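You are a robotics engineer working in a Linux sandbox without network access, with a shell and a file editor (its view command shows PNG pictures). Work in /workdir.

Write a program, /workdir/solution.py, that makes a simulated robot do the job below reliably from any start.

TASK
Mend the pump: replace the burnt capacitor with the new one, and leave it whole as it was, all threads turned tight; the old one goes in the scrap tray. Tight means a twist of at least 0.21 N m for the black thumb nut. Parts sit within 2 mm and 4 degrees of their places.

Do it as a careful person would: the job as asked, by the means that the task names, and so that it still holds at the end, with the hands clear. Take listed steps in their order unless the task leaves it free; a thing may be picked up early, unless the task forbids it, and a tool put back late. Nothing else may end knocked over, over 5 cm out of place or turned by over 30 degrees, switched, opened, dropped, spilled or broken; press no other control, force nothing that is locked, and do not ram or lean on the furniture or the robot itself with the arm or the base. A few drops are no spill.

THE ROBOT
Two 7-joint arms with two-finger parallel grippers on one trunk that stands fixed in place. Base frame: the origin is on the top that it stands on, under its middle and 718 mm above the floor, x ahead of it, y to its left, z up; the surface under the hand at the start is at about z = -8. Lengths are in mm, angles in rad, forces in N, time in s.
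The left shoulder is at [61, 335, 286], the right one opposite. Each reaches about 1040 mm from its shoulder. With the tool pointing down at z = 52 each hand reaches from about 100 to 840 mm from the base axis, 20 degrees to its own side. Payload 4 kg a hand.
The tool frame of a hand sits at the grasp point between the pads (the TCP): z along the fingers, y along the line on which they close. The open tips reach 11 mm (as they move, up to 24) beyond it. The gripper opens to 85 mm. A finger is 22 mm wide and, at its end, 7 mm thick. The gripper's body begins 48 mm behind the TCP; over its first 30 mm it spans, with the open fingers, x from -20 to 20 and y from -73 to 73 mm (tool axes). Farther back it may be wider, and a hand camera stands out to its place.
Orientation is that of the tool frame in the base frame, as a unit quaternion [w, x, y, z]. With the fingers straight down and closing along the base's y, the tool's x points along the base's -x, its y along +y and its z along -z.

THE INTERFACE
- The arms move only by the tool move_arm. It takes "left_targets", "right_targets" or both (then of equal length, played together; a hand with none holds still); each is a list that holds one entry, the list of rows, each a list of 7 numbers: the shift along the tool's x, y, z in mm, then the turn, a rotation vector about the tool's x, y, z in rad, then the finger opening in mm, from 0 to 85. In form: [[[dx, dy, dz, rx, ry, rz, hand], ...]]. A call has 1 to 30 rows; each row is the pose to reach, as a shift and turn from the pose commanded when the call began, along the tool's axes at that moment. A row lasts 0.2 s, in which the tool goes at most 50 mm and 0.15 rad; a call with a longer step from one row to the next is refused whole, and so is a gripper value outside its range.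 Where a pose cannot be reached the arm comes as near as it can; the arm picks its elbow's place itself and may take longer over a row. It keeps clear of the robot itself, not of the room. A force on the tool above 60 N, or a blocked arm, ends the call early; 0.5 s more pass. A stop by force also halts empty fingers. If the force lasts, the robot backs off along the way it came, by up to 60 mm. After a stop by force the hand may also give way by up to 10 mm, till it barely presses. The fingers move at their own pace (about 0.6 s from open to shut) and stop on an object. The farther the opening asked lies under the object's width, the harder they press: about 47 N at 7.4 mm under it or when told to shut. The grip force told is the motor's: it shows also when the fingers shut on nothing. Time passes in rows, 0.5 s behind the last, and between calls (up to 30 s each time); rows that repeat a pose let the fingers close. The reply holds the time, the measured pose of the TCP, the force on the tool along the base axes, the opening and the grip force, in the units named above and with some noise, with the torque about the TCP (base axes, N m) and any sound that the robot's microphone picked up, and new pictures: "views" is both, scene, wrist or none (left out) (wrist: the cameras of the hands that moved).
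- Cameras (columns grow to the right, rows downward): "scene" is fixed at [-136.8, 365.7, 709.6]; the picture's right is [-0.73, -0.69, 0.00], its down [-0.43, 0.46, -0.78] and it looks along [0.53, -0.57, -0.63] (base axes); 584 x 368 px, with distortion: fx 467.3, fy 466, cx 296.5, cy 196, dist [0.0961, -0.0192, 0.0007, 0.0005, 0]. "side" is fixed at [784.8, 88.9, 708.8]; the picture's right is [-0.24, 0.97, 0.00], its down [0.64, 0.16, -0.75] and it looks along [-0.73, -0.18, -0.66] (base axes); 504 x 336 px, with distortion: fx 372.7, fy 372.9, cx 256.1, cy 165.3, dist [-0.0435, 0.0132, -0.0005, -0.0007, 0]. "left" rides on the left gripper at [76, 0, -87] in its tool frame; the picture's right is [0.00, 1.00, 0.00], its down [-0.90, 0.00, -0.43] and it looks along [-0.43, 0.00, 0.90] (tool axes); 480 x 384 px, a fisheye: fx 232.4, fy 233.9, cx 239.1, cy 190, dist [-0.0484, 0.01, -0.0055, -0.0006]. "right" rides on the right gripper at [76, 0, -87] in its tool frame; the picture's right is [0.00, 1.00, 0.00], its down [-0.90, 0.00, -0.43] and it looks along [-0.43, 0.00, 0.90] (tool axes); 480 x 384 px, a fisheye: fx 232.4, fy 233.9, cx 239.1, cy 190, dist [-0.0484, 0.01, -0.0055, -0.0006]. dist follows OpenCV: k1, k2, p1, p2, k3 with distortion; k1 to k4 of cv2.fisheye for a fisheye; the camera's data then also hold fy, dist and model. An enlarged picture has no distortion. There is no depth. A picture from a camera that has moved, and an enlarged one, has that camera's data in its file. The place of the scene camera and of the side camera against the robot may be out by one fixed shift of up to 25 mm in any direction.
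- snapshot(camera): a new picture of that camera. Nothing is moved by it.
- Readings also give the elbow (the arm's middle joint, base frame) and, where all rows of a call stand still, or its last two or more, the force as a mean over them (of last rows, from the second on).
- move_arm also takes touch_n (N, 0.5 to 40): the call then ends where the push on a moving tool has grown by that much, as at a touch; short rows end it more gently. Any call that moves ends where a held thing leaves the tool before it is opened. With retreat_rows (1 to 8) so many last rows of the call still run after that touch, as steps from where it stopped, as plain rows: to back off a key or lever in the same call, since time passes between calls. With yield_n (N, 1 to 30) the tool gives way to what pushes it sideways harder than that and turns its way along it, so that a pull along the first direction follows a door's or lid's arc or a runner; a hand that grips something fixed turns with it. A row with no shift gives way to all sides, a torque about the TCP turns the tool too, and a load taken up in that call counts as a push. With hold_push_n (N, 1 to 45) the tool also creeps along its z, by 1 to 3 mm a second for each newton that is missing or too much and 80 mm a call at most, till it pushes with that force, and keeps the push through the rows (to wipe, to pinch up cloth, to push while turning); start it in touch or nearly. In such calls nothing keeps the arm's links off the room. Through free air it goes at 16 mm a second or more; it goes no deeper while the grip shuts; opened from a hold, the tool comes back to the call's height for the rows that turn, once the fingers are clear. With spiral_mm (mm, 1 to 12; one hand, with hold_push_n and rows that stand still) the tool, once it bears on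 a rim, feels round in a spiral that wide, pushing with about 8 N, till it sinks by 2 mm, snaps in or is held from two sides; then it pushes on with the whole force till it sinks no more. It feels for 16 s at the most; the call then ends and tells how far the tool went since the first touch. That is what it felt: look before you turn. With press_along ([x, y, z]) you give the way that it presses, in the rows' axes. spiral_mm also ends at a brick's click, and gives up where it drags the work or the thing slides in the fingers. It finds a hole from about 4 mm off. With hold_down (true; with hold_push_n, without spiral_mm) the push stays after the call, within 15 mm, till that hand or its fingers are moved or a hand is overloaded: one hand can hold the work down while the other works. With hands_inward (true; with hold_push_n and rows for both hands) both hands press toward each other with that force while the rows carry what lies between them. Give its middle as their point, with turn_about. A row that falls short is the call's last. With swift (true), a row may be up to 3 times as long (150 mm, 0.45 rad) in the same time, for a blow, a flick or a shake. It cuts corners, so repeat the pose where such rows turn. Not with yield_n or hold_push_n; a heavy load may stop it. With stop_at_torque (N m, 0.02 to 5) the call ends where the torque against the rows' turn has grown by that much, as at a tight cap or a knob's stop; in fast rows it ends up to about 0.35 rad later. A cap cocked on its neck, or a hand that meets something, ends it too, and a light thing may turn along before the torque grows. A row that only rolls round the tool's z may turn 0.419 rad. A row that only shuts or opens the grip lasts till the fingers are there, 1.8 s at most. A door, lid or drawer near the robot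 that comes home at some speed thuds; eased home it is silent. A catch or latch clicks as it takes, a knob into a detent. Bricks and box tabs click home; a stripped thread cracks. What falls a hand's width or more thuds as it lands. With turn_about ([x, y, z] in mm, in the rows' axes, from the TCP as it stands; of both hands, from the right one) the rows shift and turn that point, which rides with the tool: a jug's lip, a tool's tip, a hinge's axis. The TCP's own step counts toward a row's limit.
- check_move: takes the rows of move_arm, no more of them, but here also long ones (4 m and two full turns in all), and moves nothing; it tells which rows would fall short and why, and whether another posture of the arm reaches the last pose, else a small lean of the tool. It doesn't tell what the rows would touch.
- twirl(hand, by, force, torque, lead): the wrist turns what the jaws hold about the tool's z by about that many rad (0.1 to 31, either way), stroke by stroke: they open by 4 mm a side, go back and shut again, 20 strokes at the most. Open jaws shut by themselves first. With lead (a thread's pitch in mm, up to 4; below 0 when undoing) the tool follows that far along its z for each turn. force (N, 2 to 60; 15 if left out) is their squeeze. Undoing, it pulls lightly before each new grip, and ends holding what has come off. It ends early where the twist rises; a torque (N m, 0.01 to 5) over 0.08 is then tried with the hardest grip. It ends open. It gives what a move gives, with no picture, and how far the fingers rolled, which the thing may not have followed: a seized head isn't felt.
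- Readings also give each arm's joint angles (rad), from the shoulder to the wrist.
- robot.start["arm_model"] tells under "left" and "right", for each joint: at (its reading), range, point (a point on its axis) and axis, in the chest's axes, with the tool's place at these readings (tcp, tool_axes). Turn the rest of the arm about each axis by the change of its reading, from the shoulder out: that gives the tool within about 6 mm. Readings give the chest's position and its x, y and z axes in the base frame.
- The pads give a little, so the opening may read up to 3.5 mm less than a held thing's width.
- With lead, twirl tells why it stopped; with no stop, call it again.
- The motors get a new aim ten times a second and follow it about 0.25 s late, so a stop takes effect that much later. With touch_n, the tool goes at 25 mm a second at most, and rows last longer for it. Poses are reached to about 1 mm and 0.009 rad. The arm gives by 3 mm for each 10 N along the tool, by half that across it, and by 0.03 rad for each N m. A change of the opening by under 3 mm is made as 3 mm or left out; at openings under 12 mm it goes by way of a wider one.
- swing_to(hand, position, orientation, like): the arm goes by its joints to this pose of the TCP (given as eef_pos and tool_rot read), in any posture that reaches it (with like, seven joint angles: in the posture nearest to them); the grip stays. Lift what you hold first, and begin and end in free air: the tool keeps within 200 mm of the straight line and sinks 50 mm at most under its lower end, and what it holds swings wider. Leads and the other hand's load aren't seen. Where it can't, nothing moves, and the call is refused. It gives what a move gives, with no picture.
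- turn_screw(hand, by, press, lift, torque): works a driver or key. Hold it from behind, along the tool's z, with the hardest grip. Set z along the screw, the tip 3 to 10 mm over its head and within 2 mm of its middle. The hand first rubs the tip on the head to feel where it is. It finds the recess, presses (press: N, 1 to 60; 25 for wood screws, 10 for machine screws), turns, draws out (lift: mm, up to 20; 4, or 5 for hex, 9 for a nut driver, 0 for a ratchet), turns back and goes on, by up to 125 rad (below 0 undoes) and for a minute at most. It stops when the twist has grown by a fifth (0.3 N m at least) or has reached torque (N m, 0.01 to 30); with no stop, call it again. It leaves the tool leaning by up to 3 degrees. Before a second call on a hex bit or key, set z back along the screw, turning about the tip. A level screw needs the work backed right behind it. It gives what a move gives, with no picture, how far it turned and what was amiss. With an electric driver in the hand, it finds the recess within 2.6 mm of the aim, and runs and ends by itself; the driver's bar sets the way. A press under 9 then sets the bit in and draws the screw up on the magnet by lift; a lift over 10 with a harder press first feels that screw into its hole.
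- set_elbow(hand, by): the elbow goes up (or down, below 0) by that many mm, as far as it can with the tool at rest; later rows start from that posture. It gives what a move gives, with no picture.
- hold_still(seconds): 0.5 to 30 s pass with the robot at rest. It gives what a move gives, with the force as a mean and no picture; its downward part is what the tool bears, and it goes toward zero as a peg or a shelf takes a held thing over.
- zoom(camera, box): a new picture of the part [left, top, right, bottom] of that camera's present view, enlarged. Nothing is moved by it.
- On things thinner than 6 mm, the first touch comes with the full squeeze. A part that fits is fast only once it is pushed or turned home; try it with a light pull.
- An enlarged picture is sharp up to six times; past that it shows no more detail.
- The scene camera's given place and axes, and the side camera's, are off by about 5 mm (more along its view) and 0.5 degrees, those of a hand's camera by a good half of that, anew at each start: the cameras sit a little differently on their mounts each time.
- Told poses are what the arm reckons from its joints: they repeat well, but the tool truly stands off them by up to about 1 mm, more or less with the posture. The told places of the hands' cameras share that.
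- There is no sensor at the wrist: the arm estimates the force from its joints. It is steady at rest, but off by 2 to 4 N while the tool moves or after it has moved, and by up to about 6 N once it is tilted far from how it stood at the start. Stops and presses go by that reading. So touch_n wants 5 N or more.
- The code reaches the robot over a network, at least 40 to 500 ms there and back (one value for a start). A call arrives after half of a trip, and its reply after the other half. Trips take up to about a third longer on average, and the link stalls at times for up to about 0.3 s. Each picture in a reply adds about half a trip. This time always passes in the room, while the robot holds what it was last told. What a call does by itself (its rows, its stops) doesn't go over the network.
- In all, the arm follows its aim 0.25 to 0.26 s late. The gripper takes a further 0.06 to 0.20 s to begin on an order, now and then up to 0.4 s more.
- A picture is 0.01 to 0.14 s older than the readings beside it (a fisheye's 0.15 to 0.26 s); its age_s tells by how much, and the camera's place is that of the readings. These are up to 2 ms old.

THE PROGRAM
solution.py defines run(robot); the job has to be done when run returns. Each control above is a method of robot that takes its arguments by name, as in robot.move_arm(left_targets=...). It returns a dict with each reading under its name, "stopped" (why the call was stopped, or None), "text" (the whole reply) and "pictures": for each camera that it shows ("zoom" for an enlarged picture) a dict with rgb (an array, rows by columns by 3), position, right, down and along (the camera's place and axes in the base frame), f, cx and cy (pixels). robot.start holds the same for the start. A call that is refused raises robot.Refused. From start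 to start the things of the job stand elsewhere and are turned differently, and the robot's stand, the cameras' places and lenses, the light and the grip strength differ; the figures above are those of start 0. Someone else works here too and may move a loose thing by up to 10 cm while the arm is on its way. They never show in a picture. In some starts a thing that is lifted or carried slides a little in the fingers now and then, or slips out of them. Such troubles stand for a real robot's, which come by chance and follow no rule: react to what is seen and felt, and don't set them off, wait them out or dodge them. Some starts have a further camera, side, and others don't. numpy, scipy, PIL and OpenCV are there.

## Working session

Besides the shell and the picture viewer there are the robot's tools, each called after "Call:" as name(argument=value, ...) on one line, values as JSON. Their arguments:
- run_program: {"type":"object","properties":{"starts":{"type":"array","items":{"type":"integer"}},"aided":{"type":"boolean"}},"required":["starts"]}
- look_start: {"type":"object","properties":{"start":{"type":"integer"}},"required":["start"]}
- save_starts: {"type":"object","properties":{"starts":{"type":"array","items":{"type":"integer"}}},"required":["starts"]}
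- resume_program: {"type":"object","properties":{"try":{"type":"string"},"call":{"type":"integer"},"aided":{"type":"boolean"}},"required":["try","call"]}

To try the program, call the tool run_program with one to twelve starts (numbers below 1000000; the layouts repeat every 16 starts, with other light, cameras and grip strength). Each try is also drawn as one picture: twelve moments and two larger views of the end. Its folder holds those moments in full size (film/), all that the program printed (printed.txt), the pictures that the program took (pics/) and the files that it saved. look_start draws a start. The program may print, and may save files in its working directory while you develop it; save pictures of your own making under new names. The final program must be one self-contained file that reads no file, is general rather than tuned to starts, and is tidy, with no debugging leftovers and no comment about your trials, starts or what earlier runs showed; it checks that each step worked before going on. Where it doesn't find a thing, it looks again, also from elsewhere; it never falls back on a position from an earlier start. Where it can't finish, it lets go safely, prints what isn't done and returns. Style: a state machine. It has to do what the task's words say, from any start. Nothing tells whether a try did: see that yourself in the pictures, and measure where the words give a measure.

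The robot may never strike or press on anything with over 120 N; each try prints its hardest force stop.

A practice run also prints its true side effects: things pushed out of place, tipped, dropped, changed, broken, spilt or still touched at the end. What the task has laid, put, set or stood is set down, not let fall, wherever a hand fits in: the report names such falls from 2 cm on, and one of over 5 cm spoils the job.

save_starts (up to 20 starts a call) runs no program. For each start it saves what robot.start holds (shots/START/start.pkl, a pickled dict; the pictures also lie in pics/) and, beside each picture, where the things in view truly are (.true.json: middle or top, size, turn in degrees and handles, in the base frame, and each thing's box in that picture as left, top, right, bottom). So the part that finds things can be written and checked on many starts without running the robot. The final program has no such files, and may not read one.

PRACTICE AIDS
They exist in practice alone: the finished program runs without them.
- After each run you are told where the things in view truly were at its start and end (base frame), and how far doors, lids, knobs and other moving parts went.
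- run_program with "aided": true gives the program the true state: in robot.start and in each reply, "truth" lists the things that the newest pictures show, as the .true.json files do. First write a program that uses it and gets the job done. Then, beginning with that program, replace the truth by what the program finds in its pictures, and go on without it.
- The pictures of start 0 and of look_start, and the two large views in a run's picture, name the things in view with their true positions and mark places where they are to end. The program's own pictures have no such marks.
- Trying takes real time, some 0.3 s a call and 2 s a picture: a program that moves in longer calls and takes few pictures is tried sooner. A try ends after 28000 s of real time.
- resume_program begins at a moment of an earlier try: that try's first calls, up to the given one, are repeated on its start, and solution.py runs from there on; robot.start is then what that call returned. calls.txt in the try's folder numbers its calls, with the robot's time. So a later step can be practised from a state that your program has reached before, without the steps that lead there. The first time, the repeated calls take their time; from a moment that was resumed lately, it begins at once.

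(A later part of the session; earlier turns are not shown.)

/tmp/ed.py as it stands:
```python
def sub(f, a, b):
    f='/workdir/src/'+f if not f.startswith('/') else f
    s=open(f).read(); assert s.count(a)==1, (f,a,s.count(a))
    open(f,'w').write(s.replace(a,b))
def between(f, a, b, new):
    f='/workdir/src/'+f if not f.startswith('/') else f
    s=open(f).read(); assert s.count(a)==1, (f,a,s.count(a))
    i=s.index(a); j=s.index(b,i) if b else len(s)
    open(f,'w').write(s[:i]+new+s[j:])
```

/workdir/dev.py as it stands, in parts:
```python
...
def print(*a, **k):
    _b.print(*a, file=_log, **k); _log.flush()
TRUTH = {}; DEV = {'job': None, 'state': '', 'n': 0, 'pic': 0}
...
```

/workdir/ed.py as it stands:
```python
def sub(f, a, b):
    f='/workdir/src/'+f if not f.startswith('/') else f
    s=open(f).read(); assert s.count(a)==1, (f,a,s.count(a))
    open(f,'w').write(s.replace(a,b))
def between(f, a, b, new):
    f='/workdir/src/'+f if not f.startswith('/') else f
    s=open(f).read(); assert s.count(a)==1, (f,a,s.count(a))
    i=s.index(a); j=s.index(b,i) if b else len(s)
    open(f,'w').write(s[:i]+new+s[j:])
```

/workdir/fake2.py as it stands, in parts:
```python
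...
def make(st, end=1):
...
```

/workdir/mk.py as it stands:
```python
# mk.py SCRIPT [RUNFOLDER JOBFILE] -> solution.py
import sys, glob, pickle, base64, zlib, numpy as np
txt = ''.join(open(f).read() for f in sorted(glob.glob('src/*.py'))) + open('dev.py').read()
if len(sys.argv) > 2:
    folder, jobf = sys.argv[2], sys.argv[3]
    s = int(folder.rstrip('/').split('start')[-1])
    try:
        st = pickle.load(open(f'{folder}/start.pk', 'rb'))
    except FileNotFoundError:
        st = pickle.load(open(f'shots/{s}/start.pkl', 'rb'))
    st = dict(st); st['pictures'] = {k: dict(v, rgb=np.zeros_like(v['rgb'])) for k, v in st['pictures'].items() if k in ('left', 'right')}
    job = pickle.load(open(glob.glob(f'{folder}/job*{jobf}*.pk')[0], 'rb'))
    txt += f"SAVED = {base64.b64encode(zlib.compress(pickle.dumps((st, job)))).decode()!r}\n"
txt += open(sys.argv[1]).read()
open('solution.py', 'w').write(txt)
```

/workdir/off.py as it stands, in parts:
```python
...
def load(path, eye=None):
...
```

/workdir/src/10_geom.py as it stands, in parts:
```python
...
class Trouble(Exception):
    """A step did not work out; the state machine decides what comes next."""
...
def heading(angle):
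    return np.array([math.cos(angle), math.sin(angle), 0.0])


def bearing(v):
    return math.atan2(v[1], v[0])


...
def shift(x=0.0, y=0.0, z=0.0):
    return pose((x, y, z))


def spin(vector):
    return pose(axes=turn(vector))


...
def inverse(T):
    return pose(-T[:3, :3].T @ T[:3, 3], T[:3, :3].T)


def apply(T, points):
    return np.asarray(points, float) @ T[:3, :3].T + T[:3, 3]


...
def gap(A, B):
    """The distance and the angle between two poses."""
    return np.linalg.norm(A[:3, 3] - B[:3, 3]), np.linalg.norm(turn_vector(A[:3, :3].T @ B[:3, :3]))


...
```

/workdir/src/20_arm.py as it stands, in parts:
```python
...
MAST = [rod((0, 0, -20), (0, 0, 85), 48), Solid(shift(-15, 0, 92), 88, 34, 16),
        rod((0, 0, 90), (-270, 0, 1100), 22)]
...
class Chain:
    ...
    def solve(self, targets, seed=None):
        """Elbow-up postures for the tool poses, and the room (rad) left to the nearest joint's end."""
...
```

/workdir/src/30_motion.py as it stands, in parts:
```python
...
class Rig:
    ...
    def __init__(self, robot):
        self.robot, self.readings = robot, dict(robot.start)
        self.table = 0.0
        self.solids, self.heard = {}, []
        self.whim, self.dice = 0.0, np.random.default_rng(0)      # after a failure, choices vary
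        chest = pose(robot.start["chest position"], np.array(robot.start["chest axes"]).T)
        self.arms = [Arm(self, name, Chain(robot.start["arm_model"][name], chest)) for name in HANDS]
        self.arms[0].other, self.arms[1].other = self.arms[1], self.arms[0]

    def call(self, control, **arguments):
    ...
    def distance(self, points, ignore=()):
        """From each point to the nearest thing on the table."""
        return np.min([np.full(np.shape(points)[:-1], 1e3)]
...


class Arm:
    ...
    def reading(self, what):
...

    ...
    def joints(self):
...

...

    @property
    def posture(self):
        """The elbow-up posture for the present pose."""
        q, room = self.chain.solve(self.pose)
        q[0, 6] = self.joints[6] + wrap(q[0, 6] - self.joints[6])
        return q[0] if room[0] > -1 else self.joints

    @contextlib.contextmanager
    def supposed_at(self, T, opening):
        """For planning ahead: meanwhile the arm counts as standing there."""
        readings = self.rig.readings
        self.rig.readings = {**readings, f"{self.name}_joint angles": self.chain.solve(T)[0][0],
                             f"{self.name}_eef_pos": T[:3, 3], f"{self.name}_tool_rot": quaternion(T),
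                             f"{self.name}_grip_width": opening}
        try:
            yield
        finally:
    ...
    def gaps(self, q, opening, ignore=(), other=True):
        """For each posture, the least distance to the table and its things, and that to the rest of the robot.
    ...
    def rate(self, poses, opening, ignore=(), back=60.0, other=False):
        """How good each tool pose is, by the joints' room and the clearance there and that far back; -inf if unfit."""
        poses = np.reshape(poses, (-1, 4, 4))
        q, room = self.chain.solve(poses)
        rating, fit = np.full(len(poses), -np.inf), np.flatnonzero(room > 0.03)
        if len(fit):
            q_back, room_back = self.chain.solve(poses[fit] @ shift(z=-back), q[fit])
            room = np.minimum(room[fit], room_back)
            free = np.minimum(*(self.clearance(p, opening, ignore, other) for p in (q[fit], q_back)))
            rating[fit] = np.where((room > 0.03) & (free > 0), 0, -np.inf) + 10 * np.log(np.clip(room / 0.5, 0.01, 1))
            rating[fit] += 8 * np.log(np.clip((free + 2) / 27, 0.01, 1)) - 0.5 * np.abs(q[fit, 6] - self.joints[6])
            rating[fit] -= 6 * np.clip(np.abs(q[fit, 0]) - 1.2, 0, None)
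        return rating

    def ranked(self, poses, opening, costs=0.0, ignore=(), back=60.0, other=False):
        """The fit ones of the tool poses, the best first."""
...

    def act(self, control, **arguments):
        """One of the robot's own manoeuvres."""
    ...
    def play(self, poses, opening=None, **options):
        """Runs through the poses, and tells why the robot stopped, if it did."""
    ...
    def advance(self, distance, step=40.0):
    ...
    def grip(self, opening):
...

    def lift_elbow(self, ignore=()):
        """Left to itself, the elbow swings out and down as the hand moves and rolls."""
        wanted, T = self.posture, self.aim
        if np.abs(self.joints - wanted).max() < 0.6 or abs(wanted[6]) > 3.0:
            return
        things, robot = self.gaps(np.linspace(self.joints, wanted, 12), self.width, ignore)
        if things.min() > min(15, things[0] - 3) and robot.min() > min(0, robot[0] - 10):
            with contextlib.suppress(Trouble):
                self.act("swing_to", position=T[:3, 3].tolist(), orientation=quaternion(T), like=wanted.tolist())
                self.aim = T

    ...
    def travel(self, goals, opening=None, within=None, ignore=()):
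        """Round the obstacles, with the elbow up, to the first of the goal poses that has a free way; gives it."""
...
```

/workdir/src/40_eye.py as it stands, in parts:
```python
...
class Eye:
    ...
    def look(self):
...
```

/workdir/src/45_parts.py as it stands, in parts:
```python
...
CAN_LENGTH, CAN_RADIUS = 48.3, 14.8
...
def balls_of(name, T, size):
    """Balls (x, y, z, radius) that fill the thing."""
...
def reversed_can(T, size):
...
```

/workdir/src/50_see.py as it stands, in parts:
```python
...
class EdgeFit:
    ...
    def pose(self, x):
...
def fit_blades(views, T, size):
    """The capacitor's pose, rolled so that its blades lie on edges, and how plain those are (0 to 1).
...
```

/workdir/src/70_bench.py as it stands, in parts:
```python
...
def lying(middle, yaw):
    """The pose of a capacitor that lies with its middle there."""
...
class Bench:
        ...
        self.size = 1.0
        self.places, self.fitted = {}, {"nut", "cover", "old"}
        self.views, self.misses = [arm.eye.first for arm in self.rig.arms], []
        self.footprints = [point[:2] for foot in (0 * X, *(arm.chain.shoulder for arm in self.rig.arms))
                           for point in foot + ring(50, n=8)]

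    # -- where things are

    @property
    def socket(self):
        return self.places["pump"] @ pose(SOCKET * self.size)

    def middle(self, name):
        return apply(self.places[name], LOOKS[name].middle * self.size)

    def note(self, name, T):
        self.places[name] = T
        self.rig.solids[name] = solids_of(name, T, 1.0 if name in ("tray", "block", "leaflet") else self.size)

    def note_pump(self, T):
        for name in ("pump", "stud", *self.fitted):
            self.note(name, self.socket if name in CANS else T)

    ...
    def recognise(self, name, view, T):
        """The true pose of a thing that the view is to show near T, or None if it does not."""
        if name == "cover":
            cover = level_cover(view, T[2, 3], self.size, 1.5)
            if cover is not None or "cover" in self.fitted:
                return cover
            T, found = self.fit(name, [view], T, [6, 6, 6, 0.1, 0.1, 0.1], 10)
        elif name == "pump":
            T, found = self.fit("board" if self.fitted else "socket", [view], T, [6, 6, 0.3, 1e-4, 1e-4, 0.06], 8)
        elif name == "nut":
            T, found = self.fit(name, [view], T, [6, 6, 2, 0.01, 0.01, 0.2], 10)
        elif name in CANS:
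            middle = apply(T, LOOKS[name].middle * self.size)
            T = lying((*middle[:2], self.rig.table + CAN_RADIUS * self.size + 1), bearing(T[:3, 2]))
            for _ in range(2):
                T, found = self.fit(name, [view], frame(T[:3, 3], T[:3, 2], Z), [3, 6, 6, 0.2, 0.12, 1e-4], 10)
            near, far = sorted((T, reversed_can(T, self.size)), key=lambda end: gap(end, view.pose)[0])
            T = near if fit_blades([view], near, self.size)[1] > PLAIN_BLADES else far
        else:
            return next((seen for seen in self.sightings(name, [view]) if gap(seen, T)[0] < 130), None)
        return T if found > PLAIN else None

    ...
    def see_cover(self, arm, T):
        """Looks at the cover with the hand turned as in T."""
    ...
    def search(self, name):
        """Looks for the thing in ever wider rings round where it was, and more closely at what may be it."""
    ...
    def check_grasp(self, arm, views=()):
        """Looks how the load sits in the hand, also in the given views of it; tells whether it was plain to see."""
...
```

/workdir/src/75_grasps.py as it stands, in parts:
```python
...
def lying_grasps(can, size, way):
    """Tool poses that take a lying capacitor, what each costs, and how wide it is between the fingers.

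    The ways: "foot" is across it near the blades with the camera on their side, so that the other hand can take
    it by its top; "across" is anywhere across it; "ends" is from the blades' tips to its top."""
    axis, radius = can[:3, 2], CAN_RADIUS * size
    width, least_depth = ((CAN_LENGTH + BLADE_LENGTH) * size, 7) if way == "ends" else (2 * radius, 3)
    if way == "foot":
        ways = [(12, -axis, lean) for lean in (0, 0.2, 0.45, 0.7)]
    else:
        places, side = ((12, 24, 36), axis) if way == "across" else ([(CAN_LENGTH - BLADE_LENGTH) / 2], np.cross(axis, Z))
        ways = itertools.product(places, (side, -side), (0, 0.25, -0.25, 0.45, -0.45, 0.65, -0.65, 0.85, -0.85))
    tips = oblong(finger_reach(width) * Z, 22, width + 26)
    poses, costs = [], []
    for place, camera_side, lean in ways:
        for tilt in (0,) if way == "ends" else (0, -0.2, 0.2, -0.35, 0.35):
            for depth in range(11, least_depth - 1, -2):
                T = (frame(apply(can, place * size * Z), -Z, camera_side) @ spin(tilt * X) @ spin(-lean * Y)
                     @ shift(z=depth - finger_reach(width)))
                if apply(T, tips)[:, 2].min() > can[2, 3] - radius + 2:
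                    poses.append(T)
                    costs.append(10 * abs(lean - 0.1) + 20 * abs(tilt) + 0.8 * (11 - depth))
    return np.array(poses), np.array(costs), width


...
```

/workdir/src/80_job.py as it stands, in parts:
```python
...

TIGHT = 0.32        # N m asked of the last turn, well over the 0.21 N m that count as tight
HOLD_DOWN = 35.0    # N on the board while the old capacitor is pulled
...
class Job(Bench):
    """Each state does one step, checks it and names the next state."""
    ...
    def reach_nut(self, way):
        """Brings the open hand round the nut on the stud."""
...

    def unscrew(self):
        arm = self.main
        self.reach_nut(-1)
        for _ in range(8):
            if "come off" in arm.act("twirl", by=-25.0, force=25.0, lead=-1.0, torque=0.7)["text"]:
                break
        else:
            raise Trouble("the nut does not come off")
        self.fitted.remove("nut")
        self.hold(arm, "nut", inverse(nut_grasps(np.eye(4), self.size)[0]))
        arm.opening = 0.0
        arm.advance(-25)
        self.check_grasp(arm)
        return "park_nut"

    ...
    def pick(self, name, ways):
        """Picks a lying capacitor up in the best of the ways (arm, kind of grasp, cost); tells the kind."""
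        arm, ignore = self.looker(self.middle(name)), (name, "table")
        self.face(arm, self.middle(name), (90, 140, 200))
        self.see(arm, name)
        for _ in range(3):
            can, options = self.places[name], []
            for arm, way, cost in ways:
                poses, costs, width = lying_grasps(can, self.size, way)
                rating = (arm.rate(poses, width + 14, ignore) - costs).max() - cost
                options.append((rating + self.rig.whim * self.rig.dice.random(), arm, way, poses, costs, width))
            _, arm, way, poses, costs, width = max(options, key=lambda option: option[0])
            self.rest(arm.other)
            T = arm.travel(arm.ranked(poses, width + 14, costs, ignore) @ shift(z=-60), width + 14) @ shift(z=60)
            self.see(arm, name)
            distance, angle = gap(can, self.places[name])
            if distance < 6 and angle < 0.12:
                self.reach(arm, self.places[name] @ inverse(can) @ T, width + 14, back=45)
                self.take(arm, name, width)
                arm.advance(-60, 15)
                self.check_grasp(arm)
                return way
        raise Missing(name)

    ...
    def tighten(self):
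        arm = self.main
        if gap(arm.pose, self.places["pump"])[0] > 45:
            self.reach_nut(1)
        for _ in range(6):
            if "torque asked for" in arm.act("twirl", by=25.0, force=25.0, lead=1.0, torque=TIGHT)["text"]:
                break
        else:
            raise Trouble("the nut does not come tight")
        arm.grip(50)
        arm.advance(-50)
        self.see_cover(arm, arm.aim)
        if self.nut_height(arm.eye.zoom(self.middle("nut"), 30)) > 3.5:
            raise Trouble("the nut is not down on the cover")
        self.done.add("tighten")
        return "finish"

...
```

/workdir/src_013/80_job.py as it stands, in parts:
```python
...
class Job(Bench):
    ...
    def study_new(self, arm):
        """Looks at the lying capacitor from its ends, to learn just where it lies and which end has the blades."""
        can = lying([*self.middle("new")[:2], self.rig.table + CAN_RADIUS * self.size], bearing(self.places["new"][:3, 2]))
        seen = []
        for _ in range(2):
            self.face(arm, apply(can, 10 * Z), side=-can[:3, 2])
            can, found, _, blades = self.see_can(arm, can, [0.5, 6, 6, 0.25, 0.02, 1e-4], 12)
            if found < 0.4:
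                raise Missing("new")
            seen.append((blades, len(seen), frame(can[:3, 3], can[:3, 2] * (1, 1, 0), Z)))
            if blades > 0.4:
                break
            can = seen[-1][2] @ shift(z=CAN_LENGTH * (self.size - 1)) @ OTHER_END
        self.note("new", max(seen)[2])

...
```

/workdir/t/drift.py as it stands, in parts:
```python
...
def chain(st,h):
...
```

```bash
cd /workdir && cat > /tmp/p4.py <<'E'
from ed import *
B='70_bench.py'; J='80_job.py'
between(B,'            near, far = sorted(','        else:\n            return next(','''            ends = sorted((T, reversed_can(T, self.size)), key=lambda end: gap(end, view.pose)[0])
            near, far = (fit_blades([view], end, self.size)[1] for end in ends)
            T = ends[0 if 2 * near - far > 0.48 else 1]     # blades at the far end may be hidden
''')
between(J,'    def unscrew(self):','        self.fitted.remove("nut")','''    def leave_nut(self):
        self.main.grip(50)
        self.main.advance(-50)

    def turn_nut(self, way, torque, report):
        """Turns the nut until the robot reports that. An arm that has wound itself up starts anew."""
        arm = self.main
        for _ in range(10):
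            if gap(arm.pose, self.places["pump"])[0] > 45:
                self.reach_nut(way)
            if report in arm.act("twirl", by=25.0 * way, force=25.0, lead=1.0 * way, torque=torque)["text"]:
                return
            if arm.wound:
                self.leave_nut()
        raise Trouble(f"the nut does not come {'tight' if way > 0 else 'off'}")

    def unscrew(self):
        arm = self.main
        self.turn_nut(-1, 0.7, "come off")
''')
between(J,'''        if gap(arm.pose, self.places["pump"])[0] > 45:
            self.reach_nut(1)''','        self.see_cover(arm, arm.aim)','''        self.turn_nut(1, TIGHT, "torque asked for")
        self.leave_nut()
''')
M='30_motion.py'
sub(M,'''    @contextlib.contextmanager
''','''    @property
    def wound(self):
        """Left to itself, the elbow swings out and down as the hand moves and rolls."""
        return np.abs(self.joints - self.posture).max() > 0.6

    @contextlib.contextmanager
''')
sub(M,'''    def lift_elbow(self, ignore=()):
        """Left to itself, the elbow swings out and down as the hand moves and rolls."""
''','''    def lift_elbow(self, ignore=()):
''')
sub(M,'if np.abs(self.joints - wanted).max() < 0.6 or','if not self.wound or')
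E
PYTHONPATH=. python3 /tmp/p4.py; cat > t/feas.py <<'E'
import sys; sys.path.insert(0,'/workdir')
from fake2 import *
rng=np.random.default_rng(0)
def best(job):
    o=[]
    for arm in job.rig.arms:
        for way in ('across','ends'):
            poses,costs,width=lying_grasps(job.places['new'],job.size,way)
            o.append((arm.rate(poses,width+OP,('new','table'))-costs).max())
    return max(o)
OP=int(os.environ.get('OP',14))
for st in map(int,sys.argv[1:]):
    r,job=make(st); s=job.size; bad=[]; n=0
    while n<150:
        c=job.middle('block')+rng.uniform(45,130)*heading(rng.uniform(0,7)); c[2]=job.rig.table+CAN_RADIUS*s
        T=lying(c,rng.uniform(0,7)); b=balls_of('new',T,s)
        d=min((job.rig.distance(b[:,:3],('new',))-b[:,3]).min(),*[(m.distance(b[:,:3])-b[:,3]).min() for m in MAST])
        if d<0: continue
        n+=1; job.note('new',T)
        if not np.isfinite(best(job)):
            D=inverse(job.places['pump'])@T; near=min(list(job.rig.solids.items())+[('mast',MAST)],key=lambda kv: 1e9 if kv[0]=='new' else min(x.distance(c) for x in kv[1]))[0]
            bad.append(f"{near}{d:.0f}:{apply(D,23*Z)[:2].round()}/{math.degrees(bearing(D[:3,2])):.0f}")
    print(st,len(bad),*bad[:12],flush=True)
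E
export OMP_NUM_THREADS=1; python3 t/feas.py 0 1 2 3 > /tmp/o1 & python3 t/feas.py 4 7 8 12; wait; cat /tmp/o1
```

```text
4 36 leaflet17:[-152.  169.]/-56 leaflet55:[-118.  150.]/178 leaflet42:[-126.  150.]/-51 block22:[-153.  121.]/-36 pump7:[-120.   57.]/-140 leaflet23:[-153.  160.]/25 leaflet52:[-117.  149.]/-22 leaflet31:[-152.  172.]/-150 pump9:[-115.   66.]/-85 block16:[-174.  153.]/-86 leaflet39:[-126.  165.]/-15 block35:[-138.  120.]/139
7 0
8 22 block23:[-296.   16.]/-105 block45:[-321.    8.]/52 mast7:[-101.  106.]/-71 block24:[-301.   80.]/-86 pump3:[-106.   51.]/-112 block65:[-347.   30.]/49 block61:[-344.   41.]/47 block31:[-317.   71.]/-25 block21:[-308.   73.]/27 block26:[-305.   84.]/-81 block51:[-322.    1.]/68 block44:[-324.   48.]/130
12 2 pump1:[-96. -55.]/156 pump15:[-95. -75.]/143
0 1 pump2:[-96.  44.]/-7
1 17 block43:[-257. -112.]/-121 block40:[-239. -102.]/118 block39:[-264.  -90.]/-76 block64:[-315.  -59.]/146 block35:[-283.  -65.]/19 block62:[-306.  -84.]/-103 block52:[-268. -107.]/53 block48:[-277.  -96.]/51 block44:[-282.  -76.]/89 block48:[-291.  -62.]/-51 block36:[-254. -106.]/-119 block42:[-235. -106.]/100
2 0
3 1 pump2:[-100.   45.]/157
```

```bash
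cd /workdir && cat > t/feas2.py <<'E'
import sys; sys.path.insert(0,'/workdir')
from fake2 import *
rng=np.random.default_rng(0)
for run in sys.argv[1:]:
    st=int(run.split('start')[1])%16
    r,job=make(st)
    fs=sorted(glob.glob(f'runs/{run}/v*pick_new*.pkl')); d=pickle.load(open(fs[1],'rb')); job.size=d['size']; job.rig.table=d['table']; job.fitted=set()
    for k,T in d['places'].items(): job.note(k,T)
    can=job.places['new']
    for i in range(4):
        T=pose(rng.normal(0,1.5,3)*(i>0))@can; o=[]
        for arm in job.rig.arms:
            for way in ('across','ends'):
                poses,costs,width=lying_grasps(T,job.size,way)
                if not len(poses): o.append('empty'); continue
                q,room=arm.chain.solve(poses); a,b=arm.gaps(q,width+14,('new','table'),False); ok=room>0.03
                k=np.argmax(np.where(ok,np.minimum(a,b),-99))
                o.append(f"{arm.name[0]} {way} {(arm.rate(poses,width+14,('new','table'))-costs).max():.0f} n{ok.sum()}/{len(ok)} th{a[k]:.0f} ro{b[k]:.0f} lean{math.acos(-poses[k][2,2]):.2f}")
        print(run,' | '.join(o))
E
python3 t/feas2.py 020_start33 020_start48 020_start36 015_start40 015_start38
```

```text
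020_start33 l across -inf n88/194 th-10 ro134 lean0.65 | l ends -inf n5/18 th-27 ro116 lean0.25 | r across -inf n194/194 th-10 ro136 lean0.65 | r ends -inf n18/18 th4 ro11 lean0.45
020_start33 l across -inf n88/194 th-10 ro135 lean0.65 | l ends -inf n5/18 th-27 ro117 lean0.25 | r across -inf n194/194 th-10 ro137 lean0.65 | r ends -inf n18/18 th3 ro12 lean0.45
020_start33 l across -inf n88/194 th-7 ro135 lean0.65 | l ends -inf n5/18 th-27 ro92 lean0.25 | r across -inf n194/194 th-7 ro137 lean0.65 | r ends -25 n18/18 th5 ro12 lean0.45
020_start33 l across -inf n86/194 th-12 ro133 lean0.65 | l ends -inf n5/18 th-26 ro91 lean0.25 | r across -inf n194/194 th-12 ro135 lean0.65 | r ends -inf n18/18 th3 ro10 lean0.45
020_start48 l across -inf n159/206 th-11 ro95 lean0.20 | l ends -31 n16/18 th5 ro97 lean0.25 | r across -inf n206/206 th-7 ro81 lean0.32 | r ends -19 n18/18 th5 ro147 lean0.25
020_start48 l across -inf n159/206 th-12 ro95 lean0.20 | l ends -30 n16/18 th6 ro97 lean0.25 | r across -inf n206/206 th-7 ro79 lean0.32 | r ends -18 n18/18 th6 ro146 lean0.25
020_start48 l across -inf n159/206 th-10 ro95 lean0.20 | l ends -33 n16/18 th3 ro97 lean0.25 | r across -inf n206/206 th-6 ro82 lean0.32 | r ends -19 n18/18 th3 ro148 lean0.25
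020_start48 l across -inf n162/206 th-13 ro97 lean0.20 | l ends -30 n16/18 th6 ro99 lean0.25 | r across -inf n206/206 th-8 ro81 lean0.32 | r ends -17 n18/18 th6 ro148 lean0.25
020_start36 l across -inf n252/342 th-3 ro-6 lean0.85 | l ends -inf n8/38 th66 ro-44 lean0.25 | r across -inf n327/342 th40 ro-11 lean0.35 | r ends -17 n36/38 th26 ro10 lean0.45
020_start36 l across -inf n258/342 th-2 ro-7 lean0.85 | l ends -inf n8/38 th66 ro-46 lean0.25 | r across -inf n327/342 th41 ro-11 lean0.35 | r ends -16 n36/38 th28 ro9 lean0.45
020_start36 l across -inf n254/342 th-3 ro-6 lean0.85 | l ends -inf n8/38 th66 ro-46 lean0.25 | r across -inf n327/342 th40 ro-11 lean0.35 | r ends -16 n36/38 th28 ro9 lean0.45
020_start36 l across -inf n253/342 th-3 ro-6 lean0.85 | l ends -inf n8/38 th66 ro-43 lean0.25 | r across -inf n327/342 th40 ro-10 lean0.35 | r ends -17 n36/38 th26 ro11 lean0.45
015_start40 l across -31 n318/318 th26 ro3 lean0.35 | l ends -13 n11/30 th21 ro24 lean0.45 | r across -inf n204/318 th4 ro-1 lean0.49 | r ends -inf n8/30 th14 ro-35 lean0.25
015_start40 l across -28 n312/318 th27 ro5 lean0.35 | l ends -13 n11/30 th20 ro21 lean0.45 | r across -47 n201/318 th7 ro0 lean0.49 | r ends -inf n8/30 th12 ro-36 lean0.25
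015_start40 l across -33 n318/318 th24 ro2 lean0.35 | l ends -13 n11/30 th19 ro24 lean0.45 | r across -inf n205/318 th6 ro-2 lean0.49 | r ends -inf n8/30 th12 ro-34 lean0.25
015_start40 l across -36 n312/318 th26 ro1 lean0.35 | l ends -12 n11/30 th21 ro27 lean0.45 | r across -inf n217/318 th5 ro-3 lean0.49 | r ends -inf n10/30 th15 ro-21 lean0.00
015_start38 l across -24 n278/318 th7 ro141 lean0.49 | l ends -inf n9/30 th-14 ro161 lean0.00 | r across -24 n169/318 th7 ro144 lean0.35 | r ends -inf n30/30 th1 ro15 lean0.85
015_start38 l across -21 n278/318 th9 ro140 lean0.49 | l ends -inf n9/30 th-12 ro161 lean0.00 | r across -22 n169/318 th9 ro142 lean0.35 | r ends -26 n30/30 th3 ro13 lean0.85
015_start38 l across -21 n278/318 th9 ro140 lean0.49 | l ends -inf n9/30 th-12 ro160 lean0.00 | r across -22 n169/318 th9 ro142 lean0.35 | r ends -26 n30/30 th3 ro13 lean0.85
015_start38 l across -27 n278/318 th5 ro142 lean0.49 | l ends -inf n9/30 th-16 ro162 lean0.00 | r across -26 n170/318 th6 ro146 lean0.35 | r ends -inf n30/30 th-1 ro17 lean0.85
```

```bash
cd /workdir && cat > /tmp/p5.py <<'E'
from ed import *
B='70_bench.py'; J='80_job.py'; M='30_motion.py'
sub('75_grasps.py','''        ways = itertools.product(places, (side, -side), (0, 0.25, -0.25, 0.45, -0.45, 0.65, -0.65, 0.85, -0.85))''','''        ways = itertools.product(places, (side, -side), np.linspace(-1, 1, 11 if way == "across" else 25))''')
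sub(J,'rating = (arm.rate(poses, width + 14, ignore) - costs).max() - cost','rating = (arm.rate(poses, width + 14, ignore, 48) - costs).max() - cost')
sub(J,'T = arm.travel(arm.ranked(poses, width + 14, costs, ignore) @ shift(z=-60), width + 14) @ shift(z=60)','T = arm.travel(arm.ranked(poses, width + 14, costs, ignore, 48) @ shift(z=-48), width + 14) @ shift(z=48)')
sub(J,'width + 14, back=45)','width + 14, back=48)')
sub(J,'''                arm.advance(-60, 15)
                self.check_grasp(arm)''','''                arm.advance(-48, 12)
                self.check_grasp(arm)''')
sub(M,'''            rating[fit] = np.where((room > 0.03) & (free > 0), 0, -np.inf) + 10 * np.log(np.clip(room / 0.5, 0.01, 1))
            rating[fit] += 8 * np.log(np.clip((free + 2) / 27, 0.01, 1)) - 0.5 * np.abs(q[fit, 6] - self.joints[6])
''','''            free += min(4.0, 0.4 * self.rig.whim)
            rating[fit] = np.where((room > 0.03) & (free > 0), 0, -np.inf) + 10 * np.log(np.clip(room / 0.5, 0.01, 1))
            rating[fit] += 8 * np.log(np.clip((free + 2) / 27, 0.01, 1)) - 0.5 * np.abs(q[fit, 6] - self.joints[6])
''')
sub(M,'# after a failure, choices vary','# after a failure, choices vary and margins shrink')
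E
PYTHONPATH=. python3 /tmp/p5.py; sed -i "s/('new','table'))-costs/('new','table'),48)-costs/" t/feas2.py; python3 t/feas2.py 020_start33 020_start48 | cut -d'|' -f2,4
```

```text
 l ends -inf n16/42 th-18 ro87 lean0.08 | r ends -22 n42/42 th3 ro18 lean0.42
 l ends -inf n16/42 th-18 ro88 lean0.08 | r ends -23 n42/42 th3 ro3 lean0.50
 l ends -inf n16/42 th-17 ro74 lean0.08 | r ends -20 n42/42 th4 ro19 lean0.42
 l ends -inf n15/42 th-18 ro87 lean0.08 | r ends -23 n42/42 th3 ro17 lean0.42
 l ends -31 n37/42 th5 ro97 lean0.25 | r ends -18 n42/42 th5 ro147 lean0.25
 l ends -30 n37/42 th6 ro97 lean0.25 | r ends -17 n42/42 th6 ro146 lean0.25
 l ends -33 n37/42 th3 ro97 lean0.25 | r ends -19 n42/42 th3 ro148 lean0.25
 l ends -30 n37/42 th6 ro99 lean0.25 | r ends -17 n42/42 th6 ro148 lean0.25
```

```bash
cd /workdir && grep -A6 "== tighten" runs/020_start41/log.txt | cut -c1-120; ls runs/020_start41/job*tighten*; cp go.py x3.py; cat >> x3.py <<'E'
def tighten(self):
    arm = self.main
    def yaw():
        arm.eye.look(); return TRUTH['black thumb nut']['yaw'], TRUTH['black thumb nut']['centre'], TRUTH['blue water pump']['yaw']
    def mz():
        arm.rig.call('hold_still', seconds=1.0); return arm.reading('moment')[2]
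    def probe(way, n):
        m0 = mz(); arm.grip(0); out = [f'open {m0:.2f} shut {mz():.2f}']
        for k in range(n):
            arm.play([arm.aim @ spin(way * 0.01 * (i + 1) * Z) for i in range(2)]); out.append(f'{mz():.2f}/{yaw()[0]:.0f}')
        arm.grip(42); out.append(f'open {mz():.2f}'); _b.print('probe', way, *out)
    arm.aim = arm.pose; arm.opening = arm.width
    _b.print('after job', yaw())
    probe(-1, 14)
    arm.act('twirl', by=-1.0, force=25.0, lead=-1.0, torque=0.7)
    for torque in (0.09, 0.15, 0.21, 0.26, 0.32, 0.4, 0.5, 0.7, 1.0, 1.5):
        t = arm.act('twirl', by=3.0, force=25.0, lead=1.0, torque=torque)['text']
        _b.print(torque, yaw(), [l for l in t.split('\n') if l.startswith(('stopped', 'heard', 'fingers'))])
Job.tighten = tighten
E
python3 mk.py x3.py runs/020_start41 _tighten
```

```text
== tighten #250 t=640.7 main=left size=0.961 table=-3.0 cpu=47
  #251 twirl left n=0 {'by': 25.0, 'force': 25.0, 'lead': 1.0, 'torque': 0.32} t=702.2 p=[190.9, -53.6, 203.8] q=[0.42, 
  #252 twirl left n=0 {'by': 25.0, 'force': 25.0, 'lead': 1.0, 'torque': 0.32} t=762.1 p=[190.2, -53.7, 201.5] q=[0.43, 
  #253 twirl left n=0 {'by': 25.0, 'force': 25.0, 'lead': 1.0, 'torque': 0.32} t=800.0 p=[190.2, -54.2, 200.8] q=[0.75, 
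  #254 move_arm left n=1  t=801.1 p=[190.2, -54.2, 200.8] q=[0.75, 0.44, -0.7, 1.79, 0.33, 1.04, 0.51] F=[-2.3, -0.5, -1
  #255 move_arm left n=2  t=802.1 p=[190.2, -53.4, 251.1] q=[0.72, 0.37, -0.73, 1.69, 0.27, 1.18, 0.56] F=[0.1, -0.9, 0.
  #256 swing_to left n=0  t=804.8 p=[189.5, -54.3, 250.3] q=[1.26, 0.29, 0.02, 1.7, 0.01, 1.15, 0.83] F=[-0.8, -0.3, 0.3
runs/020_start41/job250_tighten.pk
```

Call:
resume_program(try="020_start41", call=253, aided=true)

```text
start 41: the program ran to its end; ended at 1013 s after 70 calls; force stops 0; side effects: none; picture: runs/021_start41/film.png
truly, at the start (base frame, mm): blue water pump middle [192.0, -43.0, 88.0], turned -98.0 degrees; grey terminal cover middle [194.0, -31.0, 142.0], turned -98.0 degrees; new capacitor middle [289.0, 163.0, 12.0], turned 76.0 degrees; black thumb nut middle [191.0, -54.0, 180.0], turned -98.0 degrees; scrap tray top [254.0, -263.0, -1.0], turned -104.0 degrees; water pump leaflet middle [461.0, 10.0, 120.0], turned -77.0 degrees; scrap tray middle [254.0, -263.0, 9.0], turned -104.0 degrees
truly, at the end (base frame, mm): blue water pump middle [192.0, -44.0, 88.0], turned -98.0 degrees; grey terminal cover middle [193.0, -32.0, 142.0], turned -98.0 degrees; new capacitor middle [196.0, -14.0, 135.0], turned 82.0 degrees; black thumb nut middle [190.0, -54.0, 180.0], turned -139.0 degrees; burnt capacitor middle [255.0, -263.0, 14.0], turned -14.0 degrees; scrap tray top [254.0, -263.0, -1.0], turned -104.0 degrees; scrap tray middle [254.0, -263.0, 9.0], turned -104.0 degrees; water pump leaflet middle [461.0, 10.0, 120.0], turned -77.0 degrees; spares block middle [229.0, 174.0, 5.0], turned -91.0 degrees
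truly, parts that move: red side cutters handle turns from 0 (shut) to 38 (open) degrees: 0 at the start, 0 to 0 on the way, 0 at the end; orange side cutters handle turns from 0 (shut) to 38 (open) degrees: -0 at the start, -0 to -0 on the way, -0 at the end
after job (-110.0, [190.0, -54.0, 180.0], -98.0)
probe -1 open -0.07 shut -0.14 -0.02/-110 -0.17/-110 0.14/-110 -0.19/-110 0.08/-110 0.04/-110 -0.02/-110 -0.06/-110 -0.05/-109 -0.31/-108 -0.34/-107 0.06/-106 0.13/-104 -0.22/-103 open -0.17
0.09 (-95.0, [190.0, -54.0, 180.0], -98.0) ['fingers rolled: 0.681', 'stopped: the twist at the wrist rose to the torque asked for']
0.15 (-98.0, [190.0, -54.0, 180.0], -98.0) ['fingers rolled: 0.017', 'stopped: the twist at the wrist rose to the torque asked for']
0.21 (-111.0, [190.0, -54.0, 180.0], -98.0) ['fingers rolled: 0.122', 'stopped: the twist at the wrist rose to the torque asked for']
0.26 (-112.0, [190.0, -54.0, 180.0], -98.0) ['fingers rolled: 0.0', 'stopped: the twist at the wrist rose to the torque asked for']
0.32 (-118.0, [190.0, -54.0, 180.0], -98.0) ['fingers rolled: 0.017', 'stopped: the twist at the wrist rose to the torque asked for']
0.4 (-120.0, [190.0, -54.0, 180.0], -98.0) ['fingers rolled: 0.017', 'stopped: the twist at the wrist rose to the torque asked for']
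0.5 (-132.0, [190.0, -54.0, 180.0], -98.0) ['fingers rolled: 0.122', 'stopped: the twist at the wrist rose to the torque asked for']
0.7 (-135.0, [190.0, -54.0, 180.0], -98.0) ['fingers rolled: 3.002']
1.0 (-137.0, [190.0, -54.0, 180.0], -98.0) ['fingers rolled: 3.002']
1.5 (-139.0, [190.0, -54.0, 180.0], -98.0) ['fingers rolled: 1.902', 'stopped: it turns too hard, or the strokes slip, at about 0.75 N m']
END tighten 1013.2 left
```

```bash
cd /workdir && cat > /tmp/p6.py <<'E'
from ed import *
J='80_job.py'
sub(J,'TIGHT = 0.32 ','TIGHT = 0.42 ')
sub(J,'''    def turn_nut(self, way, torque, report):
        """Turns the nut until the robot reports that. An arm that has wound itself up starts anew."""''','''    def turn_nut(self, way, torque, *reports):
        """Turns the nut until the robot gives one of the reports. An arm that has wound itself up starts anew."""''')
sub(J,'''            if report in arm.act("twirl", by=25.0 * way, force=25.0, lead=1.0 * way, torque=torque)["text"]:
                return
''','''            text = arm.act("twirl", by=25.0 * way, force=25.0, lead=1.0 * way, torque=torque)["text"]
            if any(report in text for report in reports):
                return
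''')
sub(J,'''        self.turn_nut(1, TIGHT, "torque asked for")
''','''        for _ in range(2):
            self.turn_nut(1, TIGHT, "torque asked for", "turns too hard")
''')
sub(J,'''    def tighten(self):
''','''    def tighten(self):
        """The twist is read only roughly, so it has to rise twice, and the nut has to be seen down on the cover."""
''')
E
PYTHONPATH=. python3 /tmp/p6.py; python3 mk.py go.py; cat > t/sum.py <<'E'
import sys,re,glob
# per run: pecks in plug_in and fit_cover, lowest fit scores per state
for r in sorted(f for p in sys.argv[1:] for f in glob.glob(f'runs/{p}')):
    st='';pk={};low={};tw=[]
    for l in open(r+'/log.txt'):
        if l.startswith('== '): st=l.split()[1]
        if "'touch_n': 12}" in l and st in('plug_in','fit_cover'): pk[st]=pk.get(st,0)+1
        if 'heard: snap' in l: pk['snap']=st
        m=re.match(r'\s+fit (\w+) \d found ([\d.]+)',l)
        if m: low[st+':'+m[1]]=max(low.get(st+':'+m[1],0),float(m[2]))
        if 'twirl' in l and st=='tighten' and 'stopped' in l: tw.append(re.search(r'rolled: ([-\d.]+)',l)[1]+('!' if 'hard' in l else ''))
    print(r[5:],pk,{k:v for k,v in low.items() if v<0.56},tw)
E
python3 t/sum.py '020_*'
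```

```text
020_start28 {'plug_in': 6, 'snap': 'press_home', 'fit_cover': 1} {'tighten:nut': 0.51} ['2.601']
020_start33 {'plug_in': 2, 'snap': 'press_home', 'fit_cover': 1} {} ['8.762']
020_start36 {'plug_in': 2, 'snap': 'press_home', 'fit_cover': 1} {'pull_old:board': 0.52} ['1.658']
020_start39 {'plug_in': 2, 'snap': 'plug_in', 'fit_cover': 1} {} ['1.239']
020_start41 {'plug_in': 2, 'snap': 'press_home', 'fit_cover': 1} {'check_blades:new': 0.49} ['3.822']
020_start42 {'plug_in': 2, 'snap': 'press_home', 'fit_cover': 1} {} ['0.541']
020_start43 {'plug_in': 2, 'snap': 'press_home', 'fit_cover': 1} {} ['8.762']
020_start44 {'plug_in': 2, 'snap': 'plug_in', 'fit_cover': 1} {'check_blades:new': 0.47} ['2.496']
020_start45 {'plug_in': 2, 'snap': 'plug_in', 'fit_cover': 1} {} ['1.658']
020_start46 {'plug_in': 2, 'snap': 'plug_in', 'fit_cover': 1} {'hand_over:new': 0.49} ['1.658']
020_start47 {'plug_in': 2, 'snap': 'press_home', 'fit_cover': 1} {} ['2.496']
020_start48 {'plug_in': 2, 'snap': 'plug_in', 'fit_cover': 1} {} ['11.449']
```

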